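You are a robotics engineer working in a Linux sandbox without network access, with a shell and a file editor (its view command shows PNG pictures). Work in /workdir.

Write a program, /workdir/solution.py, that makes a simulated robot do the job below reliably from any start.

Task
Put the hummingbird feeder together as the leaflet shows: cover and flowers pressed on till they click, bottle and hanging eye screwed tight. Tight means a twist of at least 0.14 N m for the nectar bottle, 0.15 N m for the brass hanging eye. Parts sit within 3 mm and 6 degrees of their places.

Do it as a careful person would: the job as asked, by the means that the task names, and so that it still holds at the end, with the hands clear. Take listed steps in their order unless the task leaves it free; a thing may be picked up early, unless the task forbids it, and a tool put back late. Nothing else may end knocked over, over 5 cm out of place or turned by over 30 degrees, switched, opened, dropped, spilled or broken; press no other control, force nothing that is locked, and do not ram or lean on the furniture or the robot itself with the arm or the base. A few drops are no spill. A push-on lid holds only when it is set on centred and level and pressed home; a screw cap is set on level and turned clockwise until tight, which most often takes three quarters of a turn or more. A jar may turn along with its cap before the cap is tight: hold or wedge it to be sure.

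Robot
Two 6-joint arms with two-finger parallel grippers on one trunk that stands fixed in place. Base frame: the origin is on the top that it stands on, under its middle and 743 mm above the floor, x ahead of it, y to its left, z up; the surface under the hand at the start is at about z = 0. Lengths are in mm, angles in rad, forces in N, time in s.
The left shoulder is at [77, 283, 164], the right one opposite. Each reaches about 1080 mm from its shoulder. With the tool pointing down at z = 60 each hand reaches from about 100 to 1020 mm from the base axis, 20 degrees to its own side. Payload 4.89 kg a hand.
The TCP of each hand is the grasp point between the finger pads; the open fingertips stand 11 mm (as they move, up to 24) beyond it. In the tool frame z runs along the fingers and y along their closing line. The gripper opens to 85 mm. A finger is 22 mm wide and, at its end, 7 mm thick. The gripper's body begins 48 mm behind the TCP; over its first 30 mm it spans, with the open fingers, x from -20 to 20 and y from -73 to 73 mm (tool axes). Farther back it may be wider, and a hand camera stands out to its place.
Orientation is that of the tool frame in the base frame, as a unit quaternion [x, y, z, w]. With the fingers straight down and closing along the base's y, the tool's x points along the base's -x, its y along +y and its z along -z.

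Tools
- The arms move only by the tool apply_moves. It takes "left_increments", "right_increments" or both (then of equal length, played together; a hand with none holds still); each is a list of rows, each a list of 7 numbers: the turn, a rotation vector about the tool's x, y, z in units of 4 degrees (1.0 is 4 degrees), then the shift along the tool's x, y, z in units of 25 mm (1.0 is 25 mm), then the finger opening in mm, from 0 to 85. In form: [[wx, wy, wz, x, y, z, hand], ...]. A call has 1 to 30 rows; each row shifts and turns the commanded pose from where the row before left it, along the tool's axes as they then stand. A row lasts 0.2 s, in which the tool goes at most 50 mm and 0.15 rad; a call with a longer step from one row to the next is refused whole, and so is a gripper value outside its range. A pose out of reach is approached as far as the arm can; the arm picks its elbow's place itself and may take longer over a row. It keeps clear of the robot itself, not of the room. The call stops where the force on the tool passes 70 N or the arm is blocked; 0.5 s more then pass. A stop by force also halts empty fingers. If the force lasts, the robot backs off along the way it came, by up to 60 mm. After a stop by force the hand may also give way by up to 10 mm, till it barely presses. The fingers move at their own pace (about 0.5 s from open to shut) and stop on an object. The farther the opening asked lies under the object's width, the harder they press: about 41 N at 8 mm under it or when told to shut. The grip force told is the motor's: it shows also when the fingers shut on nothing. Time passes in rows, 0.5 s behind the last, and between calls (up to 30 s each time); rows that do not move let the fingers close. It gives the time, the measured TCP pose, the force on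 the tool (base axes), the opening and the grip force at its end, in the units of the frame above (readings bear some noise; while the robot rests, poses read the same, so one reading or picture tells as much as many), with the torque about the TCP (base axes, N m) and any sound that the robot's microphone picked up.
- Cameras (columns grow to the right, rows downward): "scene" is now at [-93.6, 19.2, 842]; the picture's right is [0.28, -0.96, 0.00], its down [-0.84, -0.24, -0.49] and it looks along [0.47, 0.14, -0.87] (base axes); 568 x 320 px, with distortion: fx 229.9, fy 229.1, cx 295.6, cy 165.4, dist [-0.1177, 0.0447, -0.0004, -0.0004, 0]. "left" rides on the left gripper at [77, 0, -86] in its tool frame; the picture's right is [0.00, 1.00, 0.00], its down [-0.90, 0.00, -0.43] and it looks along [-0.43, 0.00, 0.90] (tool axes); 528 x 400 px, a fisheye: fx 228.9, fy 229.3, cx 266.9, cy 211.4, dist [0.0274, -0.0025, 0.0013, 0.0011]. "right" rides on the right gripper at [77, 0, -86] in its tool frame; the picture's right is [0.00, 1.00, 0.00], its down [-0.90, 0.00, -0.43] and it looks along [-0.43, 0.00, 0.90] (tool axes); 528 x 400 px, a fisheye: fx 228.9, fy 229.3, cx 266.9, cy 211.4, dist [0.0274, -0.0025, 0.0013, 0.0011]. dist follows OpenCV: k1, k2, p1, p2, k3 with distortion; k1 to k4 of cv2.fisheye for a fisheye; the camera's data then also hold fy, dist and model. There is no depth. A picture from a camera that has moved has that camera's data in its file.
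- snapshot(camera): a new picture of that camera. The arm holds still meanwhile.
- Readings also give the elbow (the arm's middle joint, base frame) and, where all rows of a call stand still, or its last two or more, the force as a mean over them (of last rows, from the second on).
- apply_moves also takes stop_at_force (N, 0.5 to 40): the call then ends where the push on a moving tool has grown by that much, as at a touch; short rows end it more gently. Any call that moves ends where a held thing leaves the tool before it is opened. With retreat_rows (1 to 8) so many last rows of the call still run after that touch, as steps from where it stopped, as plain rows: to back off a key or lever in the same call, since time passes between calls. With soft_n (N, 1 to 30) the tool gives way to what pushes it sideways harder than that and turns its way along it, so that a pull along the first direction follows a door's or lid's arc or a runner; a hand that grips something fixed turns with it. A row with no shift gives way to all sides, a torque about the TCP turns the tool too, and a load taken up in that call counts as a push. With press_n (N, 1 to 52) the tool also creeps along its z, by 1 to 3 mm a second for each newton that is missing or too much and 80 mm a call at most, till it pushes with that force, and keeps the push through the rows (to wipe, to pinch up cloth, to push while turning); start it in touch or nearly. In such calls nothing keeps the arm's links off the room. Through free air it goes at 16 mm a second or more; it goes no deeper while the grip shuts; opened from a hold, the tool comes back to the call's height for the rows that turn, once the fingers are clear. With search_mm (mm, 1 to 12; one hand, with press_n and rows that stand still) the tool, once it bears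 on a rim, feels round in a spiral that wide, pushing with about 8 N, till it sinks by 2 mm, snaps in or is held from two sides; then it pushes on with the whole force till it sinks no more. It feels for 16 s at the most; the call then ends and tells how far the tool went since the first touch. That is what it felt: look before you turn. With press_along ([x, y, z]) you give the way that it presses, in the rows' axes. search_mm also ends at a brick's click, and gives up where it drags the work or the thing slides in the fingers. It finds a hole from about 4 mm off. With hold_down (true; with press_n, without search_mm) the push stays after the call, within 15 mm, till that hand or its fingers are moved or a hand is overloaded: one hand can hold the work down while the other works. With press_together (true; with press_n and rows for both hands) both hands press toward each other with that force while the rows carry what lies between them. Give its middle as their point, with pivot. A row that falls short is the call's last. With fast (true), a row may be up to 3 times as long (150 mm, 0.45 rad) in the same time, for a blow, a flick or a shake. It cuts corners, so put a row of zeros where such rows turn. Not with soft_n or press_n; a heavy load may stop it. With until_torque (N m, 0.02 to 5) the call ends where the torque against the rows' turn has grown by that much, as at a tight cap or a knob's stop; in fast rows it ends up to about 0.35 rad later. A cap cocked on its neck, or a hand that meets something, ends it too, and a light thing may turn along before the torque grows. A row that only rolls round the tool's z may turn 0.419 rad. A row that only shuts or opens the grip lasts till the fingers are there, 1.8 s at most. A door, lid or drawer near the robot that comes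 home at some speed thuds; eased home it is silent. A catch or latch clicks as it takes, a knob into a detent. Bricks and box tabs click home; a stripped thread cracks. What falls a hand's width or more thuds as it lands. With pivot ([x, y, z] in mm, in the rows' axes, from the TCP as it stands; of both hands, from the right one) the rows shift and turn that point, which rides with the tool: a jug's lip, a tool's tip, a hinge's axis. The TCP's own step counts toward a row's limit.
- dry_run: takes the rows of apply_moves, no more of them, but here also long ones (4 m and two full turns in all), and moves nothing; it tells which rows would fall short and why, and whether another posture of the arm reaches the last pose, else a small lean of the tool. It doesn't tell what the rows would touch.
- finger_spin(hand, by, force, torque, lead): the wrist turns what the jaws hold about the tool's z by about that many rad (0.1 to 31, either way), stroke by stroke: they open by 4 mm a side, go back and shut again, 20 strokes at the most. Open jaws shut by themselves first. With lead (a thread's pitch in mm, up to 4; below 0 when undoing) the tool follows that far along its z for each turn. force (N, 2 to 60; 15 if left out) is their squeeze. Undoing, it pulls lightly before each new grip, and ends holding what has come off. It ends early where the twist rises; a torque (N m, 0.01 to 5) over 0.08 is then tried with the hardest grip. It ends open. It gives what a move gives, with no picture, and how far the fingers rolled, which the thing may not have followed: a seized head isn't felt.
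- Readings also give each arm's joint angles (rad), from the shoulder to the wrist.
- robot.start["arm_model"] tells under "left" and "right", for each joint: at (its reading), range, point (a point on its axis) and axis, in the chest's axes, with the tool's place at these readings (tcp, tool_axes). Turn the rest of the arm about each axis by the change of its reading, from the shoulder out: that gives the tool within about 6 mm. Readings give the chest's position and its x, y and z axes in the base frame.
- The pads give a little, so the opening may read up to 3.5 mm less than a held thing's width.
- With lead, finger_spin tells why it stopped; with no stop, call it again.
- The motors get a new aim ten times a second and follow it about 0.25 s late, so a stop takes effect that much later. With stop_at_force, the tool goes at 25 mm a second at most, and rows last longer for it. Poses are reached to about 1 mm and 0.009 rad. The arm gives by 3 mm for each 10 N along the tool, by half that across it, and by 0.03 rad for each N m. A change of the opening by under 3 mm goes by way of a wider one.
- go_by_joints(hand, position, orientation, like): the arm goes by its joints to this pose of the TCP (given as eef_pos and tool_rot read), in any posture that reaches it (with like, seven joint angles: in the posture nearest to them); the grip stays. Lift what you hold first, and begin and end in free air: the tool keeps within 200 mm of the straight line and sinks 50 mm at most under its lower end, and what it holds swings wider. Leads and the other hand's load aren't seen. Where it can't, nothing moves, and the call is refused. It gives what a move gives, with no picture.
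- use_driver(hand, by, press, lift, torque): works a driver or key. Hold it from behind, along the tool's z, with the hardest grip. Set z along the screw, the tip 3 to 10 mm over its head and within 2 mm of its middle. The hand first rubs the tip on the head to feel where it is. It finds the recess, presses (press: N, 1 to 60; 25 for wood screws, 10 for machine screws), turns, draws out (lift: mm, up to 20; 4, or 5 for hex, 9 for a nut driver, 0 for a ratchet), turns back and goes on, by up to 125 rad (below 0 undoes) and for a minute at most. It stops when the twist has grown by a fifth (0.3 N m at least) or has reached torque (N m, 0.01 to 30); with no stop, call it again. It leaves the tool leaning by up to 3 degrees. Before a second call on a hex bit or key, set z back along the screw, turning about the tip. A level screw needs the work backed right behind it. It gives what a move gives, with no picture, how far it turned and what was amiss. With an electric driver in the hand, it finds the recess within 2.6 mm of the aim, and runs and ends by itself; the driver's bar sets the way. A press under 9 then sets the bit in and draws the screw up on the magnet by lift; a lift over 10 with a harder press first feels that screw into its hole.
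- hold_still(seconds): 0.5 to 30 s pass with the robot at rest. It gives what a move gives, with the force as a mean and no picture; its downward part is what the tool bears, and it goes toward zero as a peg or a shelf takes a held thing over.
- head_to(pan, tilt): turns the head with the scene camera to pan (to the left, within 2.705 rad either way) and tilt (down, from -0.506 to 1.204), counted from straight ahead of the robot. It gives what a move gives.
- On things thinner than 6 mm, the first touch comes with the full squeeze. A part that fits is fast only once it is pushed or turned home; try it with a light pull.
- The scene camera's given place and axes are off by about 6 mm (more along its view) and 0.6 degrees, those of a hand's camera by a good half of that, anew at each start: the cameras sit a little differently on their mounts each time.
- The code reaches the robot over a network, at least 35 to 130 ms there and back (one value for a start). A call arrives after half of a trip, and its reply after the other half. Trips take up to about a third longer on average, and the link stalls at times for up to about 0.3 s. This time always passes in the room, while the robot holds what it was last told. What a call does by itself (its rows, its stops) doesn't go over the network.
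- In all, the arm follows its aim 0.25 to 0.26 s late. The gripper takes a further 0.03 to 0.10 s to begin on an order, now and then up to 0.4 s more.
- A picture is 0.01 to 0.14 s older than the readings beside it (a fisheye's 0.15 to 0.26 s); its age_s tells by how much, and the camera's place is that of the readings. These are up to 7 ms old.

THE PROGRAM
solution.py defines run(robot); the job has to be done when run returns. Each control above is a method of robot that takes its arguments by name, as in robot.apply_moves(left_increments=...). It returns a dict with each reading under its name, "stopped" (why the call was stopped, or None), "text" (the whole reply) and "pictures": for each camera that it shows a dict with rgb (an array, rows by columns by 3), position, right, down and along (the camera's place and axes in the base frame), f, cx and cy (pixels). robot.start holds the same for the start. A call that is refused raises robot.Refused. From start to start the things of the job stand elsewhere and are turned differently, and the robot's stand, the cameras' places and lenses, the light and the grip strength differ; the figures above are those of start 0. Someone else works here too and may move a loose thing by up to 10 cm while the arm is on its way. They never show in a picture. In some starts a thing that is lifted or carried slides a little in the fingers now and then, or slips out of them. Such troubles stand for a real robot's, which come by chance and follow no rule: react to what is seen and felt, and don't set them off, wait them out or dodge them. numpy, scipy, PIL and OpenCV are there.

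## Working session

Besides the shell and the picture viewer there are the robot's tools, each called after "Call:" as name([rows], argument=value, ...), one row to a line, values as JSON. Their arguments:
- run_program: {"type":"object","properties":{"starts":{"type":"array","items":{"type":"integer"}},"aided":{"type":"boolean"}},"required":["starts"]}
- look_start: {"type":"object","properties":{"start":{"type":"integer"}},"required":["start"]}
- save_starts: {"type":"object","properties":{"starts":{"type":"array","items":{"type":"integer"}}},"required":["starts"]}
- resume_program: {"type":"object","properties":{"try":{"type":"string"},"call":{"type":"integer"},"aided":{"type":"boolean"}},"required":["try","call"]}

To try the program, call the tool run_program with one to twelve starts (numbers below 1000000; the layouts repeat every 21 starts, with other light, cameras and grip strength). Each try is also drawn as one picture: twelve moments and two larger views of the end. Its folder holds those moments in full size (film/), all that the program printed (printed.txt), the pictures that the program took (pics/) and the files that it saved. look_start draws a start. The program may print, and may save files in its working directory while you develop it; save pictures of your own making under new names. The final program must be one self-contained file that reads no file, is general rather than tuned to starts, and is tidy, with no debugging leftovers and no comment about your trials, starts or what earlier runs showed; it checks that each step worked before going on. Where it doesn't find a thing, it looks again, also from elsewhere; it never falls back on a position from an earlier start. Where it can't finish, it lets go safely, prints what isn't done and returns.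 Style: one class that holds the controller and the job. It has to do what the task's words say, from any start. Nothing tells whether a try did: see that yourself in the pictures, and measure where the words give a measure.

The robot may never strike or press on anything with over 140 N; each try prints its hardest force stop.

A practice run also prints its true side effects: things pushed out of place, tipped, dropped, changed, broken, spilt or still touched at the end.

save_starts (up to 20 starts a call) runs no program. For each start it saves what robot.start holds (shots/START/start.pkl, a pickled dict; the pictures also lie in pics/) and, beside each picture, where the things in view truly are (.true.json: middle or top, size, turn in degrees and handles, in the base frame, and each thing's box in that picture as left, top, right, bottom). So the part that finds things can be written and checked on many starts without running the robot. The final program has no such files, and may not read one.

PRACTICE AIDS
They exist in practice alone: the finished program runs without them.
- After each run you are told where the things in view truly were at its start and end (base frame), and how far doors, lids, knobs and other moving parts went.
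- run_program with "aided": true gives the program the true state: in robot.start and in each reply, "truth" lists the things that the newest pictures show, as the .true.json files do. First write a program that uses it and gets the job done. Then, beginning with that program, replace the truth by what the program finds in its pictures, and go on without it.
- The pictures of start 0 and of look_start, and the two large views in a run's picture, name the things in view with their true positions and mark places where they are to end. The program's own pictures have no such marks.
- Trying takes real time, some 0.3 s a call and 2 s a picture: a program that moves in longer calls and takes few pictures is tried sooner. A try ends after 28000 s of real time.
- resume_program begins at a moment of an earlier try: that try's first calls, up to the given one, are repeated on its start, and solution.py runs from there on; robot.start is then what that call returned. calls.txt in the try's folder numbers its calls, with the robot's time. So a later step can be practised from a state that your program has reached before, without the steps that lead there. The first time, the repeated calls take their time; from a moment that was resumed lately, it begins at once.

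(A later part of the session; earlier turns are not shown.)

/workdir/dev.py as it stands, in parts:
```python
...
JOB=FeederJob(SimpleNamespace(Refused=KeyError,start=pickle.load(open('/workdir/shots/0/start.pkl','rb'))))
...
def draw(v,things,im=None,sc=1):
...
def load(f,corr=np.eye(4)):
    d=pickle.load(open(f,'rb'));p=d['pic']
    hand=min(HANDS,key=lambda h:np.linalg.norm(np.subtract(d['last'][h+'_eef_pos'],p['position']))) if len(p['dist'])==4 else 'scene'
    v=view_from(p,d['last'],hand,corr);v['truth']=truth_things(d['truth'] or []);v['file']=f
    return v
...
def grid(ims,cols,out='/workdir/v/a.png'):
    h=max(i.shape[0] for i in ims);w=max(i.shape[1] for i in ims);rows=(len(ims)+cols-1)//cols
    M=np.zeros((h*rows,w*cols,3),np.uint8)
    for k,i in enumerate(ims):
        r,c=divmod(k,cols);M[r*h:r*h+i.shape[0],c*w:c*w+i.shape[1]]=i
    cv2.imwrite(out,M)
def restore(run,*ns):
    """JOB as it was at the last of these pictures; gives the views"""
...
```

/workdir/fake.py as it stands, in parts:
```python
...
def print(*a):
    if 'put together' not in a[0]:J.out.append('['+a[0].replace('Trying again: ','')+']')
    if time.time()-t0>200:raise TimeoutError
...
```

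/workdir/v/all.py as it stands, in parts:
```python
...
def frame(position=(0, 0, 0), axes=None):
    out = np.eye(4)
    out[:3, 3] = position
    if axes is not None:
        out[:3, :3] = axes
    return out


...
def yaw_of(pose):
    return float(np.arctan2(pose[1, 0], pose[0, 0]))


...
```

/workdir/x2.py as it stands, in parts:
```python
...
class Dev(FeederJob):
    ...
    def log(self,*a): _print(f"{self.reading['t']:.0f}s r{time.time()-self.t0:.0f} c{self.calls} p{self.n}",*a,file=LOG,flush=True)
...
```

```bash
cd /workdir && head -40 runs/046_start118/log.txt | cut -c1-170; cat dev.py; cat src/f_edges*
```

```text
77s r175 c26 p11  feeder True (333.0 150.2) moved0.6 err(2.0 -0.8 -0.0) t0 dyaw-1
82s r180 c28 p12  feeder True (329.7 149.1) moved3.5 err(-1.3 -1.9 -0.0) t0 dyaw-0
86s r188 c30 p13  feeder True (330.7 150.7) moved1.9 err(-0.3 -0.3 -0.0) t0 dyaw-1
90s r195 c32 p14  feeder True (331.9 153.3) moved2.9 err(0.9 2.3 0.0) t0 dyaw-0
90s r198 c32 p14 CAL right (-1.4 1.0 -5.4) (-1.1 -0.0 0.7) err(-0.0 0.2 0.0) t0 dyaw-1
90s r237 c32 p14 SURVEY [] dis(331,151) lea(602,311 y-98) cov(340,370) blo(307,-66) roo(358,648) cup(179,377) flo(271,-207) flo(214,-197) flo(408,-119) flo(177,109) eye(3
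112s r254 c35 p15  rec cover 1 True (337.5 372.7 0.0) tilt0 moved3.9 err(0.5 0.7 -0.6) t0 dyaw0
116s r260 c38 p16  rec cover 2 True (337.5 372.7 0.0) tilt0 moved0.1 err(0.5 0.7 -0.6) t0 dyaw0
128s r270 c46 p16 GRIP cover right w40.1 lean0 roll-0.0 (-0.7 0.0 15.4)
133s r281 c49 p17  held cover shift (0.4 0.0 0.6) deg (0.0 -0.0 -0.1) err(0.1 0.2 -0.8) t0 dyaw0
133s r281 c49 p17  feeder True (331.4 151.7) moved0.7 err(0.4 0.7 0.0) t0 dyaw-0
137s r285 c50 p17 FEEL cover (331.4 151.7 23.0)
142s r291 c52 p17   low f4.0 (331.6 152.4 23.6)  (-0.5 -1.9 -0.7)
144s r294 c53 p17 HEARD ['snap']
144s r294 c53 p17   low f4.0 (331.9 152.2 22.5) stop (-0.4 -1.5 -2.5)
151s r303 c57 p18  feeder True (331.8 152.5) moved0.9 err(0.8 0.5 -0.6) t0 dyaw-2
151s r303 c57 p18 INSPECT cover True 0.3 err(0.8 0.5 -0.3) t0 dyaw-2 [('dish', -98.0), ('cover', 87.0)]
155s r311 c59 p19  rec flower 1 True (174.3 110.2 0.0) tilt0 moved2.5 err(-0.7 1.2 0.3) t0
161s r320 c62 p20  rec flower 2 True (175.3 109.8 0.0) tilt0 moved1.1 err(0.3 0.8 0.3) t0
171s r328 c67 p20 GRIP flower right w27.5 lean0 roll0.2 (0.4 0.0 19.5)
177s r337 c70 p21  held flower shift (1.0 0.0 -1.1) deg (0.0 0.0 0.0) err(0.4 -0.3 0.9) t0
177s r337 c70 p21  feeder True (331.6 152.5) moved0.2 err(0.6 0.5 -0.6) t0 dyaw-1
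179s r339 c71 p21 FEEL flower (328.6 106.6 25.0)
186s r346 c75 p21   low f4.0 (328.3 106.3 28.5)  (0.2 0.3 0.7)
188s r349 c76 p21 HEARD ['snap']
188s r349 c76 p21   low f4.0 (328.6 106.1 26.5) stop (0.2 -0.4 -0.3)
195s r358 c80 p22  feeder True (331.9 152.5) moved0.2 err(0.9 0.5 -0.6) t0 dyaw-2
195s r358 c80 p22 INSPECT flower True 2.1 err(-1.1 0.6 1.3) t0 [('dish', -98.0), ('cover', 87.0)]
198s r366 c82 p23  rec flower 1 True (409.6 -118.6 0.0) tilt0 moved1.4 err(0.6 0.4 0.3) t0
203s r377 c85 p24  rec flower 2 True (409.5 -118.7 -0.0) tilt0 moved0.2 err(0.5 0.3 0.2) t0
214s r385 c90 p24 GRIP flower right w27.6 lean0 roll0.1 (-0.2 0.0 19.1)
221s r396 c93 p25  held flower shift (0.3 0.0 0.2) deg (-0.0 0.0 0.0) err(0.9 0.1 -0.5) t0
221s r396 c93 p25  feeder True (331.6 152.7) moved0.4 err(0.6 0.7 -0.6) t0 dyaw-1
223s r398 c94 p25 FEEL flower (334.4 198.6 25.0)
228s r404 c96 p25   low f4.0 (334.3 198.5 32.8) stop (-0.2 0.1 0.2)
234s r409 c99 p25   low f4.0 (334.9 198.1 27.7)  (-0.8 0.4 -0.6)
236s r411 c100 p25 HEARD ['snap']
236s r411 c100 p25   low f4.0 (334.8 198.4 25.1) stop (-0.2 0.2 1.2)
242s r419 c104 p26  feeder True (331.2 151.7) moved1.1 err(-0.8 -0.3 -0.6) t0 dyaw-1
242s r419 c104 p26 INSPECT flower True 0.7 err(1.1 -0.4 -0.1) t0 [('dish', -99.0), ('cover', 86.0)]
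import pickle,json,glob,os,sys,time
open('/workdir/v/all.py','w').write(''.join(open(f).read() for f in sorted(glob.glob('/workdir/src/*.py'))));exec(compile(open('/workdir/v/all.py').read(),'/workdir/v/all.py','exec'))
np.set_printoptions(precision=2,suppress=True,linewidth=170)
HEIGHT=dict(dish=30,cover=27,flower=21,bottle=192,roof=35,cup=28,eye=45,block=20,leaflet=265)
def truth_things(ts):
    out=[]
    for t in ts:
        k=t['name'].split()[-1]
        c=np.array(t['centre'],float)
        z=c[2]-HEIGHT[k]/2
        out.append(dict(kind=k,pose=frame([c[0],c[1],0 if abs(z)<.8 else z],turn(UP*np.radians(t['yaw']))),tilt=t['tilt'],centre=c))
    return out
JOB=FeederJob(SimpleNamespace(Refused=KeyError,start=pickle.load(open('/workdir/shots/0/start.pkl','rb'))))
def view_from(pic,last,hand,corr=np.eye(4)):
    JOB.reading=last;JOB.correction[hand]=corr;return JOB.view_of(hand,pic)
def draw(v,things,im=None,sc=1):
    im=cv2.resize(bgr(v),None,fx=sc,fy=sc,interpolation=cv2.INTER_CUBIC) if im is None else im
    for k,p in things:
        if k=='leaflet':P=wire(np.array([[-210,-96,0],[210,-96,0],[210,44,265],[-210,44,265],[-210,-96,0.]]),10)[0]
        elif k=='block':P=solids(k)[0][1]
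        else:
            P=edges_of(k,apply(inverse(p),v['pose'][:3,3]))[0];P=P[~hidden(apply(p,P),v['pose'][:3,3],[SimpleNamespace(kind=k,pose=p)])]
        for q in (project(v,apply(p,P))+.5)*sc-.5:
            if abs(q).max()<1e4:cv2.circle(im,tuple(np.round(q).astype(int)),0 if sc<3 else 1,(255,255,0),-1)
    return im
def load(f,corr=np.eye(4)):
    d=pickle.load(open(f,'rb'));p=d['pic']
    hand=min(HANDS,key=lambda h:np.linalg.norm(np.subtract(d['last'][h+'_eef_pos'],p['position']))) if len(p['dist'])==4 else 'scene'
    v=view_from(p,d['last'],hand,corr);v['truth']=truth_things(d['truth'] or []);v['file']=f
    return v
def start_views(s):
    st=pickle.load(open(f'/workdir/shots/{s}/start.pkl','rb'));th={}
    for c in ['scene','left','right']:
        for t in json.load(open(f'/workdir/shots/{s}/pics/000_{c}.true.json'))['things']: th[(t['name'],tuple(t['centre']))]=t
    return [view_from(st['pictures'][c],st,c) for c in ['scene','left','right']],truth_things(th.values())
def bgr(v): return np.clip(v['rgb'][:,:,::-1],0,255).astype(np.uint8)
def grid(ims,cols,out='/workdir/v/a.png'):
    h=max(i.shape[0] for i in ims);w=max(i.shape[1] for i in ims);rows=(len(ims)+cols-1)//cols
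    M=np.zeros((h*rows,w*cols,3),np.uint8)
    for k,i in enumerate(ims):
        r,c=divmod(k,cols);M[r*h:r*h+i.shape[0],c*w:c*w+i.shape[1]]=i
    cv2.imwrite(out,M)
def restore(run,*ns):
    """JOB as it was at the last of these pictures; gives the views"""
    d0=glob.glob(f'/workdir/runs/{run}*')[0] if not os.path.isdir(run) else run;V=[]
    for n in ns:
        d=pickle.load(open(f'{d0}/{n:03d}.pkl','rb'));JOB.things=[];JOB.feeder=[];JOB.held=None
        for k,p,f,h in d['things']:
            JOB.add(k,p);t=JOB.things[-1]
            if f:JOB.feeder.append(t)
            if h:JOB.held=t;t.in_hand=d['in_hand'];t.hand=d['hand'];t.width=d['last'][d['hand']+'_opening'];t.grip=GRIPS[k][0][0]*UP
        JOB.feeder.sort(key=lambda t:(('dish',)+ORDER).index(t.kind))
        v=view_from(d['pic'],d['last'],d['hand'],d['corr']);v['truth']=truth_things(d['truth']);V.append(v)
    return V
def nearest(kind,xy): return min(JOB.of_kind(kind),key=lambda t:np.linalg.norm(t.pose[:2,3]-xy))
def crop(v,things,at,half=100,sc=4):
    c=(project(v,np.array(at,float))*sc).astype(int);im=cv2.copyMakeBorder(draw(v,things,sc=sc),half,half,half,half,0)
    return im[c[1]:c[1]+2*half,c[0]:c[0]+2*half]


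# ---------------------------------------------------------------- measuring things by their edges

def nearest_edges(view, pixels, normals, reach):
    """For each pixel, how far along its normal the likeliest edge lies, and how clear that edge is (0 to 1)."""
    offsets = np.arange(-reach - 1.5, reach + 1.6, 0.5)
    tones = sample(view["tones"], pixels[:, None] + offsets[:, None] * normals[:, None])
    change, offsets = np.linalg.norm(tones[:, 4:] - tones[:, :-4], axis=-1), offsets[2:-2]
    before, here, after = change[:, :-2], change[:, 1:-1], change[:, 2:]
    merit = np.sqrt(here) * ((here >= before) & (here > after)) * np.exp(-(offsets[1:-1] / reach) ** 2)
    pick = np.arange(len(pixels)), merit.argmax(1)
    fraction = 0.25 * (after - before)[pick] / np.maximum((2 * here - before - after)[pick], 1e-6)
    return offsets[1:-1][pick[1]] + np.clip(fraction, -0.3, 0.3), np.clip(here[pick] / 0.12, 0, 1) ** 2 * (merit[pick] > 0)


def pixel_rates(view, points, normals, pivot):
    """How fast points move along their normals in the picture, for each shift along and turn about the pivot's axes."""
    axes = pivot[:3, :3].T
    moves = np.concatenate([np.broadcast_to(axes, (len(points), 3, 3)), np.cross(axes, (points - pivot[:3, 3])[:, None])], 1)
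    return ((project(view, points[:, None] + 1e-4 * moves) - project(view, points)[:, None]) * normals[:, None]).sum(-1) * 1e4


def fit_edges(views, groups, scene, camera_spread=None, reaches=(5, 3, 2, 1.5)):
    """Moves groups of things until their edges lie on those in the views. Gives the share of edges that agrees.

    A group is (things, pivot, spread): it moves as one, by shifts along and turns about the pivot's axes that are
    about as large as the six spreads. With camera_spread the views' one camera is corrected too.
    """
    spread = np.concatenate([group[2] for group in groups] + [camera_spread or np.zeros(6)]) + 1e-6
    moved, sights, agreement = np.zeros(len(spread)), [], 0.0
    for view, (number, (members, pivot, _)) in itertools.product(views, enumerate(groups)):
        for thing in members:
            points, tangents = edges_of(thing.kind, apply(inverse(thing.pose), view["pose"][:3, 3]))
            shows = in_sight(view, apply(thing.pose, points), [thing] + [other for other in scene if other is not thing])
            if shows.sum() > 4:
                sights.append((view, number, pivot, thing, points[shows], tangents[shows]))
    for reach in reaches if sights else ():
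        rates, misses, weights = [], [], []
        for view, number, pivot, thing, local, tangents in sights:
            points = apply(thing.pose, local)
            pixels = project(view, points)
            normals = unit(project(view, apply(thing.pose, local + 0.1 * tangents)) - pixels)[:, ::-1] * [1, -1]
            rate = np.zeros((len(points), len(spread)))
            rate[:, 6 * number:6 * number + 6] = pixel_rates(view, points, normals, pivot)
            rate[:, -6:] = -pixel_rates(view, points, normals, view["pose"])
            for series, value in zip((rates, misses, weights), (rate, *nearest_edges(view, pixels, normals, reach))):
                series.append(value)
        rates, misses, weights = np.vstack(rates) * spread, np.concatenate(misses), np.concatenate(weights)
        step = np.zeros(len(spread))
        for scale in np.array([0.7, 0.4, 0.3, 0.3]) * reach:
            trusted = rates.T * weights / (1 + ((misses - rates @ step) / scale) ** 2) ** 2
            step = np.linalg.solve(trusted @ rates + np.eye(len(spread)), trusted @ misses - moved)
        moved += step
        agreement = np.mean((weights > 0.1) & (abs(misses - rates @ step) < 0.8))
        steps = (step * spread).reshape(-1, 6)
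        for (members, pivot, _), motion in zip(groups, steps):
            for thing in members:
                thing.pose = pivot @ nudge(motion) @ inverse(pivot) @ thing.pose
        for view in views:
            view["pose"] = view["pose"] @ nudge(steps[-1])
    return agreement


def spin_into_place(views, things):
    """Turns things about the first one's axis until their spokes, holes and flowers lie on edges in the views."""
    centre, curves = frame(things[0].pose[:3, 3]), []
    for thing in things:
        shape = SHAPES[thing.kind]
        marks = [(points + side * radius * np.cross(tangents, UP), tangents)
                 for points, tangents, radius in shape.get("tubes", [])[1:] for side in (-1, 1)]
        marks += [circle(13.3, 20.5, 20), circle(2.4, 15.5, 12)] if thing.kind == "flower" else shape.get("lines", [])
        curves += [apply(inverse(centre) @ thing.pose, [points, points + 0.1 * tangents]) for points, tangents in marks]
    spins = np.arange(-120, 120) * np.pi / 120
    points, ahead = np.einsum("sij,cpj->cspi", turn(spins[:, None] * UP), np.concatenate(curves, 1)) + centre[:3, 3]
    clarity = np.zeros(len(spins))
    for view in views:
        pixels = project(view, points)
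        normals = 1.2 * unit(project(view, ahead) - pixels)[..., ::-1] * [1, -1]
        change = np.linalg.norm(sample(view["tones"], pixels + normals) - sample(view["tones"], pixels - normals), axis=-1)
        clarity += (np.minimum(change, 0.2) * sample(view["free"], pixels + normals) * sample(view["free"], pixels - normals)).sum(1)
    best = spins[np.argmax(clarity)]
    best = max(wrap(best + YAWS[::6]), key=lambda spin: np.interp(spin, spins, clarity) * (1 - 0.1 * abs(spin)))
    for thing in things:
        thing.pose = centre @ frame(axes=turn(UP * best)) @ inverse(centre) @ thing.pose
```

```bash
cd /workdir && cat > t50.py <<'E'
from dev import *
for n in (16,17,18):
    d=pickle.load(open(f'runs/046_start118/{n:03d}.pkl','rb'))
    print(n,[(t['name'],t['yaw'],t['centre'],t['tilt']) for t in d['truth'] if t['name'].split()[-1] in('dish','cover')])
    print([(k,np.degrees(yaw_of(p))) for k,p,f,h in d['things'] if k in('dish','cover')], np.degrees(yaw_of(frame(axes=Rotation.from_quat(d['last']['right_tool_rot']).as_matrix()))))
E
python3 t50.py; sed -n 50,62p runs/046_start118/calls.txt | cut -c1-260; ls runs/046_start118
```

```text
16 [('nectar dish', -98.0, [331.0, 151.0, 15.0], 0), ('feeder cover', 115.0, [337.0, 372.0, 14.0], 0)]
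[('dish', np.float64(81.49333487873464)), ('cover', np.float64(115.07531600759276))] -119.89890680089516
17 [('nectar dish', -98.0, [331.0, 151.0, 15.0], 0), ('feeder cover', 82.0, [433.0, 200.0, 106.0], 0)]
[('dish', np.float64(81.49333487873464)), ('cover', np.float64(115.03133413236235))] -153.0665499108996
18 [('nectar dish', -98.0, [331.0, 152.0, 15.0], 0), ('feeder cover', 87.0, [331.0, 152.0, 37.0], 0)]
[('dish', np.float64(81.53252121088788)), ('cover', np.float64(81.47490478816366))] -134.70299746015206
50 136.9 s apply_moves
51 138.6 s apply_moves
52 142.2 s apply_moves
53 144.1 s apply_moves
54 146.1 s apply_moves
55 148.3 s apply_moves
56 150.7 s apply_moves
57 150.8 s snapshot
58 155.1 s apply_moves
59 155.3 s snapshot
60 157.7 s apply_moves
61 160.6 s apply_moves
62 160.7 s snapshot
001.pkl
002.pkl
003.pkl
004.pkl
005.pkl
006.pkl
007.pkl
008.pkl
009.pkl
010.pkl
011.pkl
012.pkl
013.pkl
014.pkl
015.pkl
016.pkl
017.pkl
018.pkl
019.pkl
020.pkl
021.pkl
022.pkl
023.pkl
024.pkl
025.pkl
026.pkl
027.pkl
028.pkl
029.pkl
030.pkl
031.pkl
032.pkl
033.pkl
034.pkl
035.pkl
036.pkl
037.pkl
038.pkl
039.pkl
040.pkl
041.pkl
042.pkl
043.pkl
044.pkl
045.pkl
046.pkl
047.pkl
048.pkl
049.pkl
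050.pkl
051.pkl
052.pkl
053.pkl
054.pkl
055.pkl
056.pkl
057.pkl
058.pkl
059.pkl
060.pkl
061.pkl
062.pkl
063.pkl
064.pkl
065.pkl
066.pkl
067.pkl
068.pkl
069.pkl
070.pkl
071.pkl
calls.txt
film
film.png
log.txt
pics
printed.txt
solution.py
```

```bash
cd /workdir && python3 - <<'E'
import glob,re
out=[]
for f in sorted(glob.glob('runs/0[3-4]*/log.txt')):
    for l in open(f):
        if 'INSPECT cover' in l:
            m=re.search(r"\('dish', (-?[\d.]+)\), \('cover', (-?[\d.]+)\)",l)
            if m: out.append((f[5:-8],(float(m[2])-float(m[1])+45)%90-45))
print(len(out)); import collections; print(sorted(collections.Counter(o[1] for o in out).items())); print([o for o in out if abs(o[1])>=2])
E
```

```text
97
[(-4.0, 3), (-2.0, 3), (-1.0, 8), (0.0, 67), (1.0, 12), (2.0, 1), (5.0, 3)]
[('034_start60', -4.0), ('036_start60', -4.0), ('037_start72', 2.0), ('040_start100', 5.0), ('040_start89', -2.0), ('044_start0', -2.0), ('044_start10', -4.0), ('045_start3', 5.0), ('046_start115', -2.0), ('046_start118', 5.0)]
```

```bash
cd /workdir && cat > t51.py <<'E'
from dev import *
ims=[]
for n in (17,18):
    v=restore('046_start118',n)[0]
    T=[(t.kind,(v['tool']@t.in_hand if t is JOB.held else t.pose)) for t in JOB.things if t.kind in('dish','cover')]
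    ims.append(draw(v,T,sc=2))
grid(ims,2)
E
python3 t51.py
```

```text
(no output)
```

```bash
cd /workdir && for r in 034_start60 036_start60 040_start100 044_start10 045_start3 046_start115 037_start72; do echo == $r; grep -m1 -B12 "INSPECT cover" runs/$r/log.txt | grep -A20 "rec cover 2" | cut -c1-150; done
```

```text
== 034_start60
== 036_start60
== 040_start100
120s r287 c39 p16  rec cover 2 True (305.5 340.8 0.0) tilt0 moved0.2 err(0.5 0.8 -0.6) t0 dyaw0
127s r293 c43 p16 GRIP cover right w39.1 lean0 roll-0.0 (-0.5 0.0 15.8)
131s r302 c46 p17  held cover shift (0.4 0.1 0.7) deg (0.2 -0.4 -0.0) err(0.0 0.6 -0.8) t1 dyaw-4
131s r302 c46 p17  feeder True (271.9 155.0) moved0.6 err(0.9 1.0 -0.0) t0 dyaw0
134s r307 c47 p17 FEEL cover (271.9 155.0 23.0)
141s r314 c50 p17   low f4.0 (272.2 154.4 23.9)  (-0.8 -0.2 0.5)
142s r316 c51 p17 HEARD ['snap']
142s r316 c51 p17   low f4.0 (271.6 154.6 22.7) stop (-0.5 0.4 0.7)
148s r326 c55 p18  feeder True (271.8 154.2) moved0.8 err(0.8 0.2 -0.6) t0 dyaw-1
148s r326 c55 p18 INSPECT cover True 0.2 err(0.8 0.2 -0.4) t0 dyaw-1 [('dish', 94.0), ('cover', -81.0)]
== 044_start10
115s r189 c38 p16  rec cover 2 True (243.4 430.8 -0.0) tilt0 moved0.6 err(-0.6 0.8 -0.6) t0 dyaw1
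126s r196 c45 p16 GRIP cover right w39.6 lean11 roll0.7 (0.1 0.0 17.8)
131s r203 c48 p17  held cover shift (0.5 -0.0 -0.0) deg (0.0 -0.0 0.2) err(-0.1 0.3 -0.3) t0 dyaw0
131s r203 c48 p17  feeder True (334.0 184.5) moved0.5 err(-0.0 0.5 0.0) t0 dyaw0
134s r206 c49 p17 FEEL cover (334.0 184.5 23.0)
139s r210 c51 p17   low f4.0 (335.2 184.6 24.3)  (-0.5 0.5 1.9)
141s r212 c52 p17 HEARD ['snap']
141s r212 c52 p17   low f4.0 (335.2 184.6 23.1) stop (0.5 -0.3 0.2)
148s r218 c56 p18  feeder True (335.2 182.9) moved2.0 err(0.2 -0.1 -0.6) t0 dyaw1
148s r218 c56 p18 INSPECT cover True 0.1 err(0.2 -0.1 -0.5) t0 dyaw1 [('dish', -88.0), ('cover', 178.0)]
== 045_start3
118s r193 c41 p16  rec cover 2 True (135.9 231.6 0.0) tilt0 moved0.3 err(-0.1 0.6 -0.6) t0 dyaw0
130s r203 c49 p16 GRIP cover right w40.0 lean0 roll0.1 (-0.6 0.0 15.7)
136s r213 c52 p17  held cover shift (0.4 0.1 -0.2) deg (-0.0 -0.0 0.2) err(0.6 0.3 -0.0) t1 dyaw-0
136s r213 c52 p17  feeder True (330.3 32.3) moved0.3 err(0.3 0.3 0.0) t0 dyaw0
139s r217 c53 p17 FEEL cover (330.3 32.3 23.0)
143s r222 c55 p17   low f4.0 (331.2 32.7 27.7) stop (-0.7 0.6 -1.0)
148s r228 c58 p17 HEARD ['snap']
148s r228 c58 p17   low f4.0 (329.9 31.4 23.7) stop (-1.2 0.8 -1.2)
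150s r230 c59 p17   low f4.0 (329.4 31.3 23.6) stop (-0.7 0.1 0.8)
156s r238 c63 p18  feeder True (329.5 30.7) moved1.8 err(-0.5 -0.3 -0.6) t0 dyaw-0
156s r238 c63 p18 INSPECT cover True 0.3 err(-0.5 -0.3 -0.3) t0 dyaw-0 [('dish', 3.0), ('cover', -82.0)]
== 046_start115
112s r250 c38 p16  rec cover 2 True (243.1 430.3 -0.0) tilt0 moved0.4 err(0.1 0.3 -0.6) t0 dyaw1
122s r260 c44 p16 GRIP cover right w39.5 lean11 roll0.7 (-0.6 0.0 18.0)
127s r270 c47 p17  held cover shift (-0.0 0.1 -0.2) deg (-0.0 -0.0 0.4) err(0.1 -0.2 -0.0) t0 dyaw3
127s r270 c47 p17  feeder True (334.0 185.0) moved0.9 err(-0.0 1.0 -0.0) t0 dyaw0
131s r275 c48 p17 FEEL cover (334.0 185.0 23.0)
136s r281 c50 p17   low f4.0 (334.0 185.5 24.4)  (0.1 -0.8 2.0)
137s r284 c51 p17 HEARD ['snap']
137s r284 c51 p17   low f4.0 (334.1 185.0 23.6) stop (0.0 0.2 -0.2)
144s r293 c55 p18  feeder True (333.2 183.5) moved1.7 err(-0.8 -1.5 -0.6) t0 dyaw2
144s r293 c55 p18 INSPECT cover True -0.1 err(-0.8 -1.5 -0.7) t0 dyaw2 [('dish', -88.0), ('cover', -180.0)]
== 037_start72
108s r227 c38 p16  rec cover 2 True (377.6 377.3 0.0) tilt0 moved0.3 err(-0.4 0.3 -0.6) t0 dyaw0
117s r233 c44 p16 GRIP cover right w38.1 lean0 roll0.0 (0.3 0.0 16.1)
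122s r243 c47 p17  held cover shift (-0.2 -0.0 -0.0) deg (0.2 -0.5 -0.3) err(0.0 -0.4 -0.4) t0 dyaw-1
122s r244 c47 p17  feeder True (325.7 149.7) moved0.7 err(0.7 0.7 0.0) t0 dyaw0
125s r247 c48 p17 FEEL cover (325.7 149.7 23.0)
132s r255 c51 p17 HEARD ['snap']
132s r255 c51 p17   low f4.0 (326.0 149.5 23.3) stop (-0.6 -0.2 -2.0)
133s r257 c52 p17   low f4.0 (325.9 150.5 23.1) stop (0.4 -0.7 1.0)
140s r266 c56 p18  feeder True (325.7 150.0) moved0.3 err(-0.3 -0.0 -0.6) t0 dyaw-1
140s r266 c56 p18 INSPECT cover True 0.0 err(-0.3 -0.0 -0.6) t0 dyaw-1 [('dish', -90.0), ('cover', 2.0)]
```

View /workdir/v/a.png

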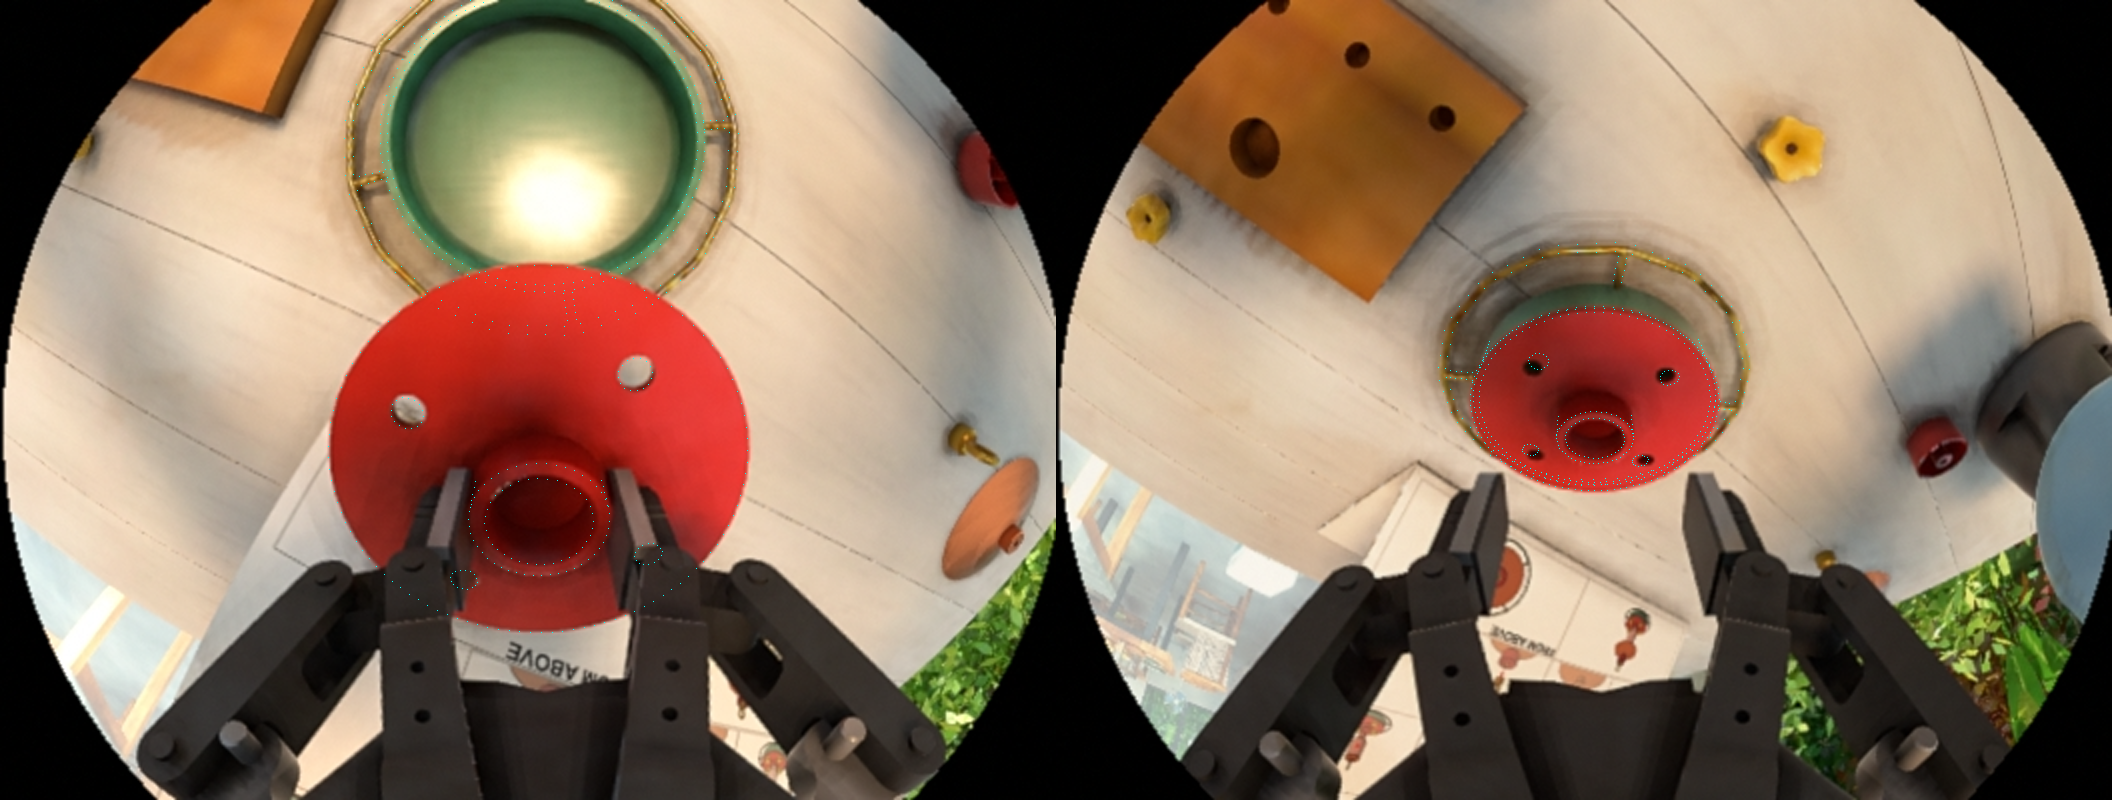

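```bash
cd /workdir && cat > t52.py <<'E'
from dev import *
R=[]
for f in sorted(glob.glob('runs/0[3-4]*/log.txt')):
    L=open(f).read().split('\n');d0=os.path.dirname(f)
    try:
        k=next(i for i,l in enumerate(L) if 'INSPECT cover' in l)
        h=[l for l in L[:k] if ' held cover' in l][-1];g=[l for l in L[:k] if 'GRIP cover' in l][-1]
        n=int(re.search(r' p(\d+)',h)[1]);d=pickle.load(open(f'{d0}/{n:03d}.pkl','rb'))
        m=re.search(r"\('dish', (-?[\d.]+)\), \('cover', (-?[\d.]+)\)",L[k]);err=(float(m[2])-float(m[1])+45)%90-45
        hand=d['hand'];Rt=Rotation.from_quat(d['last'][hand+'_tool_rot']).as_matrix()
        ty=np.degrees(np.arctan2(Rt[1,1],Rt[0,1]));cy=[t['yaw'] for t in d['truth'] if 'cover' in t['name']][0]
        planned=np.degrees(np.arctan2(d['in_hand'][1,1],d['in_hand'][1,0]))
        R.append((planned%90,(ty-cy)%90,float(re.search(r' w([\d.]+)',g)[1]),d['last'][hand+'_opening'],err,int(re.search(r'lean(\d+)',g)[1])))
    except Exception as e:pass
R=np.array(R);print(len(R))
for P in (11.25,15,18,22.5,30,45,90):
    a=2*np.pi*R[:,1]/P;A=np.column_stack([np.cos(a),np.sin(a),np.ones(len(a))]);s=np.linalg.lstsq(A,R[:,3],rcond=None);print(P,s[0],np.std(R[:,3]-A@s[0]))
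np.save('v/cy.npy',R)
E
python3 t52.py
```

```text
97
11.25 [ 0.16  0.28 39.09] 0.6547804032216288
15 [ 0.13 -0.33 39.14] 0.6499025710666743
18 [-0.2  -0.16 39.15] 0.6673327986270349
22.5 [ 0.44  0.25 39.2 ] 0.5809982225445153
30 [-0.31  0.37 39.03] 0.6132852368258975
45 [-0.37 -0.05 39.05] 0.6481184172632848
90 [ 0.51 -0.36 39.23] 0.5534482294378366
```

```bash
cd /workdir && python3 - <<'E'
import numpy as np
R=np.load('v/cy.npy');np.set_printoptions(precision=1,suppress=True,linewidth=200)
R[:,0]=(-R[:,0])%90
seen={}
for r in R[np.argsort(R[:,1])]:
    print(f"{r[1]:5.1f} m22.5={r[1]%22.5:4.1f} m15={r[1]%15:4.1f} w{r[2]:.1f} e{r[4]:.0f} l{r[5]:.0f}",end=' | ')
E
```

```text
  6.7 m22.5= 6.7 m15= 6.7 w39.6 e-4 l11 |   7.1 m22.5= 7.1 m15= 7.1 w39.5 e1 l11 |   7.2 m22.5= 7.2 m15= 7.2 w39.5 e0 l11 |   7.3 m22.5= 7.3 m15= 7.3 w39.5 e0 l11 |   9.9 m22.5= 9.9 m15= 9.9 w39.5 e-2 l11 |  15.0 m22.5=15.0 m15=15.0 w40.0 e0 l0 |  15.3 m22.5=15.3 m15= 0.3 w40.2 e0 l0 |  15.3 m22.5=15.3 m15= 0.3 w40.2 e0 l0 |  16.9 m22.5=16.9 m15= 1.9 w38.0 e0 l0 |  17.3 m22.5=17.3 m15= 2.3 w38.0 e0 l0 |  17.3 m22.5=17.3 m15= 2.3 w37.9 e0 l0 |  17.4 m22.5=17.4 m15= 2.4 w37.9 e0 l0 |  17.9 m22.5=17.9 m15= 2.9 w37.9 e0 l0 |  31.4 m22.5= 8.9 m15= 1.4 w38.8 e0 l0 |  31.6 m22.5= 9.1 m15= 1.6 w38.8 e-1 l0 |  31.7 m22.5= 9.2 m15= 1.7 w38.9 e-2 l0 |  32.0 m22.5= 9.5 m15= 2.0 w38.8 e-1 l0 |  32.0 m22.5= 9.5 m15= 2.0 w38.6 e-1 l0 |  32.0 m22.5= 9.5 m15= 2.0 w38.5 e-1 l0 |  32.0 m22.5= 9.5 m15= 2.0 w38.6 e0 l0 |  32.2 m22.5= 9.7 m15= 2.2 w38.9 e-4 l0 |  32.2 m22.5= 9.7 m15= 2.2 w38.7 e0 l0 |  32.4 m22.5= 9.9 m15= 2.4 w38.8 e-1 l0 |  32.4 m22.5= 9.9 m15= 2.4 w38.6 e1 l0 |  32.6 m22.5=10.1 m15= 2.6 w38.5 e-1 l0 |  34.4 m22.5=11.9 m15= 4.4 w40.0 e-1 l0 |  34.9 m22.5=12.4 m15= 4.9 w40.1 e5 l0 |  35.3 m22.5=12.8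 m15= 5.3 w38.8 e-4 l0 |  35.6 m22.5=13.1 m15= 5.6 w40.0 e0 l0 |  36.1 m22.5=13.6 m15= 6.1 w38.0 e-1 l0 |  37.2 m22.5=14.7 m15= 7.2 w38.1 e2 l0 |  37.5 m22.5=15.0 m15= 7.5 w38.5 e0 l0 |  37.6 m22.5=15.1 m15= 7.6 w38.5 e0 l0 |  37.8 m22.5=15.3 m15= 7.8 w38.3 e0 l0 |  37.9 m22.5=15.4 m15= 7.9 w38.3 e0 l0 |  37.9 m22.5=15.4 m15= 7.9 w38.4 e0 l0 |  38.0 m22.5=15.5 m15= 8.0 w38.3 e0 l0 |  38.9 m22.5=16.4 m15= 8.9 w38.8 e0 l0 |  39.2 m22.5=16.7 m15= 9.2 w38.4 e0 l0 |  39.2 m22.5=16.7 m15= 9.2 w38.5 e0 l0 |  46.2 m22.5= 1.2 m15= 1.2 w39.5 e0 l0 |  46.2 m22.5= 1.2 m15= 1.2 w40.0 e0 l0 |  46.2 m22.5= 1.2 m15= 1.2 w39.6 e0 l0 |  46.6 m22.5= 1.6 m15= 1.6 w39.7 e0 l0 |  46.6 m22.5= 1.6 m15= 1.6 w39.5 e0 l0 |  47.5 m22.5= 2.5 m15= 2.5 w39.7 e0 l0 |  49.8 m22.5= 4.8 m15= 4.8 w38.7 e0 l0 |  50.9 m22.5= 5.9 m15= 5.9 w38.8 e0 l0 |  51.2 m22.5= 6.2 m15= 6.2 w38.3 e1 l0 |  51.3 m22.5= 6.3 m15= 6.3 w38.5 e1 l0 |  51.4 m22.5= 6.4 m15= 6.4 w38.5 e0 l0 |  51.4 m22.5= 6.4 m15= 6.4 w38.2 e-2 l0 |  54.1 m22.5= 9.1 m15= 9.1 w37.9 e0 l0 |  55.0 m22.5=10.0 m15=10.0 w38.6 e0 l0 |  55.8 m22.5=10.8 m15=10.8 w39.1 e5 l0 |  57.8 m22.5=12.8 m15=12.8 w38.7 e1 l0 |  57.8 m22.5=12.8 m15=12.8 w38.7 e0 l0 |  57.8 m22.5=12.8 m15=12.8 w38.7 e0 l0 |  58.1 m22.5=13.1 m15=13.1 w38.9 e0 l0 |  58.9 m22.5=13.9 m15=13.9 w38.8 e0 l0 |  59.7 m22.5=14.7 m15=14.7 w38.8 e0 l0 |  59.8 m22.5=14.8 m15=14.8 w39.0 e0 l0 |  59.8 m22.5=14.8 m15=14.8 w39.4 e1 l0 |  59.8 m22.5=14.8 m15=14.8 w39.0 e1 l0 |  59.9 m22.5=14.9 m15=14.9 w38.9 e0 l0 |  59.9 m22.5=14.9 m15=14.9 w39.5 e0 l0 |  60.0 m22.5=15.0 m15= 0.0 w39.4 e1 l0 |  60.0 m22.5=15.0 m15= 0.0 w39.2 e1 l0 |  60.2 m22.5=15.2 m15= 0.2 w39.1 e0 l0 |  60.5 m22.5=15.5 m15= 0.5 w39.1 e1 l0 |  60.5 m22.5=15.5 m15= 0.5 w39.0 e0 l0 |  63.9 m22.5=18.9 m15= 3.9 w39.4 e0 l0 |  63.9 m22.5=18.9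 m15= 3.9 w39.3 e0 l0 |  64.2 m22.5=19.2 m15= 4.2 w39.2 e0 l0 |  64.2 m22.5=19.2 m15= 4.2 w39.3 e0 l0 |  65.8 m22.5=20.8 m15= 5.8 w39.6 e0 l0 |  66.3 m22.5=21.3 m15= 6.3 w39.5 e0 l0 |  66.8 m22.5=21.8 m15= 6.8 w39.5 e0 l0 |  66.9 m22.5=21.9 m15= 6.9 w39.5 e0 l0 |  68.6 m22.5= 1.1 m15= 8.6 w40.0 e5 l0 |  68.7 m22.5= 1.2 m15= 8.7 w39.9 e0 l0 |  68.8 m22.5= 1.3 m15= 8.8 w40.0 e0 l0 |  68.8 m22.5= 1.3 m15= 8.8 w39.9 e1 l0 |  69.2 m22.5= 1.7 m15= 9.2 w40.0 e0 l0 |  70.6 m22.5= 3.1 m15=10.6 w39.9 e0 l0 |  70.8 m22.5= 3.3 m15=10.8 w39.8 e1 l0 |  70.9 m22.5= 3.4 m15=10.9 w40.3 e0 l0 |  71.0 m22.5= 3.5 m15=11.0 w40.0 e0 l0 |  71.0 m22.5= 3.5 m15=11.0 w40.0 e0 l0 |  71.9 m22.5= 4.4 m15=11.9 w40.2 e0 l0 |  72.3 m22.5= 4.8 m15=12.3 w40.0 e0 l0 |  72.5 m22.5= 5.0 m15=12.5 w39.6 e0 l0 |  72.6 m22.5= 5.1 m15=12.6 w40.3 e0 l0 |  72.6 m22.5= 5.1 m15=12.6 w40.1 e0 l0 |  72.9 m22.5= 5.4 m15=12.9 w40.1 e0 l0 |  72.9 m22.5= 5.4 m15=12.9 w39.7 e0 l0 |  76.2 m22.5= 8.7 m15= 1.2 w39.6 e0 l0 | 
```

```bash
cd /workdir && sed -i 's/R.append((planned%90,(ty-cy)%90/R.append((planned%180,(ty-cy)%180/; s/for P in (11.25,15,18,22.5,30,45,90)/for P in [360\/n for n in range(6,41,2)]/' t52.py && python3 t52.py && python3 - <<'E'
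import numpy as np
R=np.load('/workdir/v/cy.npy')
for P in (36,):
  print(' | '.join(f"{r[1]%P:4.1f} {r[2]:.1f} {r[4]:.0f}" for r in R[np.argsort(R[:,1]%P)]))
E
```

```text
97
60.0 [-0.39  0.15 39.26] 0.6481553529679943
45.0 [-0.37 -0.05 39.05] 0.6481184172632847
36.0 [ 0.83 -0.07 39.25] 0.24124463383140352
30.0 [-0.31  0.37 39.03] 0.6132852368258976
25.714285714285715 [-0.31  0.02 39.16] 0.6612526049900226
22.5 [ 0.44  0.25 39.2 ] 0.5809982225445152
20.0 [-0.24 -0.14 39.1 ] 0.6594219102548254
18.0 [-0.2  -0.16 39.15] 0.6673327986270349
16.363636363636363 [-0.28  0.44 38.98] 0.5956078436358853
15.0 [ 0.13 -0.33 39.14] 0.6499025710666739
13.846153846153847 [-0.07 -0.07 39.14] 0.6847251051203905
12.857142857142858 [-0.22 -0.14 39.05] 0.6613394772107074
12.0 [ 0.36 -0.24 39.06] 0.6211274419913052
11.25 [ 0.16  0.28 39.09] 0.6547804032216289
10.588235294117647 [ 0.02 -0.13 39.09] 0.6831297721551751
10.0 [-0.14  0.16 39.15] 0.6746746697073847
9.473684210526315 [-0.12  0.09 39.1 ] 0.6786315470724418
9.0 [ 0.14 -0.17 39.1 ] 0.6746616922093464
 0.3 40.0 0 |  0.5 39.6 0 |  0.6 40.3 0 |  0.6 40.1 0 |  0.9 40.1 0 |  0.9 39.7 0 |  4.2 39.6 0 |  6.7 39.6 -4 |  7.1 39.5 1 |  7.2 39.5 0 |  7.3 39.5 0 |  9.9 39.4 0 |  9.9 39.5 -2 |  9.9 39.3 0 | 10.2 39.2 0 | 10.2 39.3 0 | 13.4 38.8 0 | 13.6 38.8 -1 | 13.7 38.9 -2 | 13.8 38.7 0 | 14.0 38.8 -1 | 14.0 38.6 -1 | 14.0 38.5 -1 | 14.0 38.6 0 | 14.2 38.9 -4 | 14.2 38.7 0 | 14.4 38.8 -1 | 14.4 38.6 1 | 14.6 38.5 -1 | 14.9 38.8 0 | 15.2 38.3 1 | 15.3 38.5 1 | 15.4 38.5 0 | 15.4 38.2 -2 | 16.9 38.0 0 | 17.3 38.0 0 | 17.3 37.9 0 | 17.3 38.8 -4 | 17.4 37.9 0 | 17.9 37.9 0 | 18.1 38.0 -1 | 18.1 37.9 0 | 19.0 38.6 0 | 19.2 38.1 2 | 19.5 38.5 0 | 19.6 38.5 0 | 19.8 39.1 5 | 19.8 38.3 0 | 19.9 38.3 0 | 19.9 38.4 0 | 20.0 38.3 0 | 20.9 38.8 0 | 21.2 38.4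 0 | 21.2 38.5 0 | 21.8 38.7 1 | 21.8 38.7 0 | 21.8 38.7 0 | 22.1 38.9 0 | 22.9 38.8 0 | 23.7 38.8 0 | 23.8 39.0 0 | 23.8 39.4 1 | 23.8 39.0 1 | 23.9 38.9 0 | 23.9 39.5 0 | 24.0 39.4 1 | 24.0 39.2 1 | 24.2 39.1 0 | 24.5 39.1 1 | 24.5 39.0 0 | 28.2 39.5 0 | 28.2 40.0 0 | 28.2 39.6 0 | 28.6 39.7 0 | 28.6 39.5 0 | 29.5 39.7 0 | 29.8 39.6 0 | 30.3 39.5 0 | 30.8 39.5 0 | 30.9 39.5 0 | 32.6 40.0 5 | 32.7 39.9 0 | 32.8 40.0 0 | 32.8 39.9 1 | 33.0 40.0 0 | 33.2 40.0 0 | 33.3 40.2 0 | 33.3 40.2 0 | 34.4 40.0 -1 | 34.6 39.9 0 | 34.8 39.8 1 | 34.9 40.3 0 | 34.9 40.1 5 | 35.0 40.0 0 | 35.0 40.0 0 | 35.6 40.0 0 | 35.9 40.2 0
```

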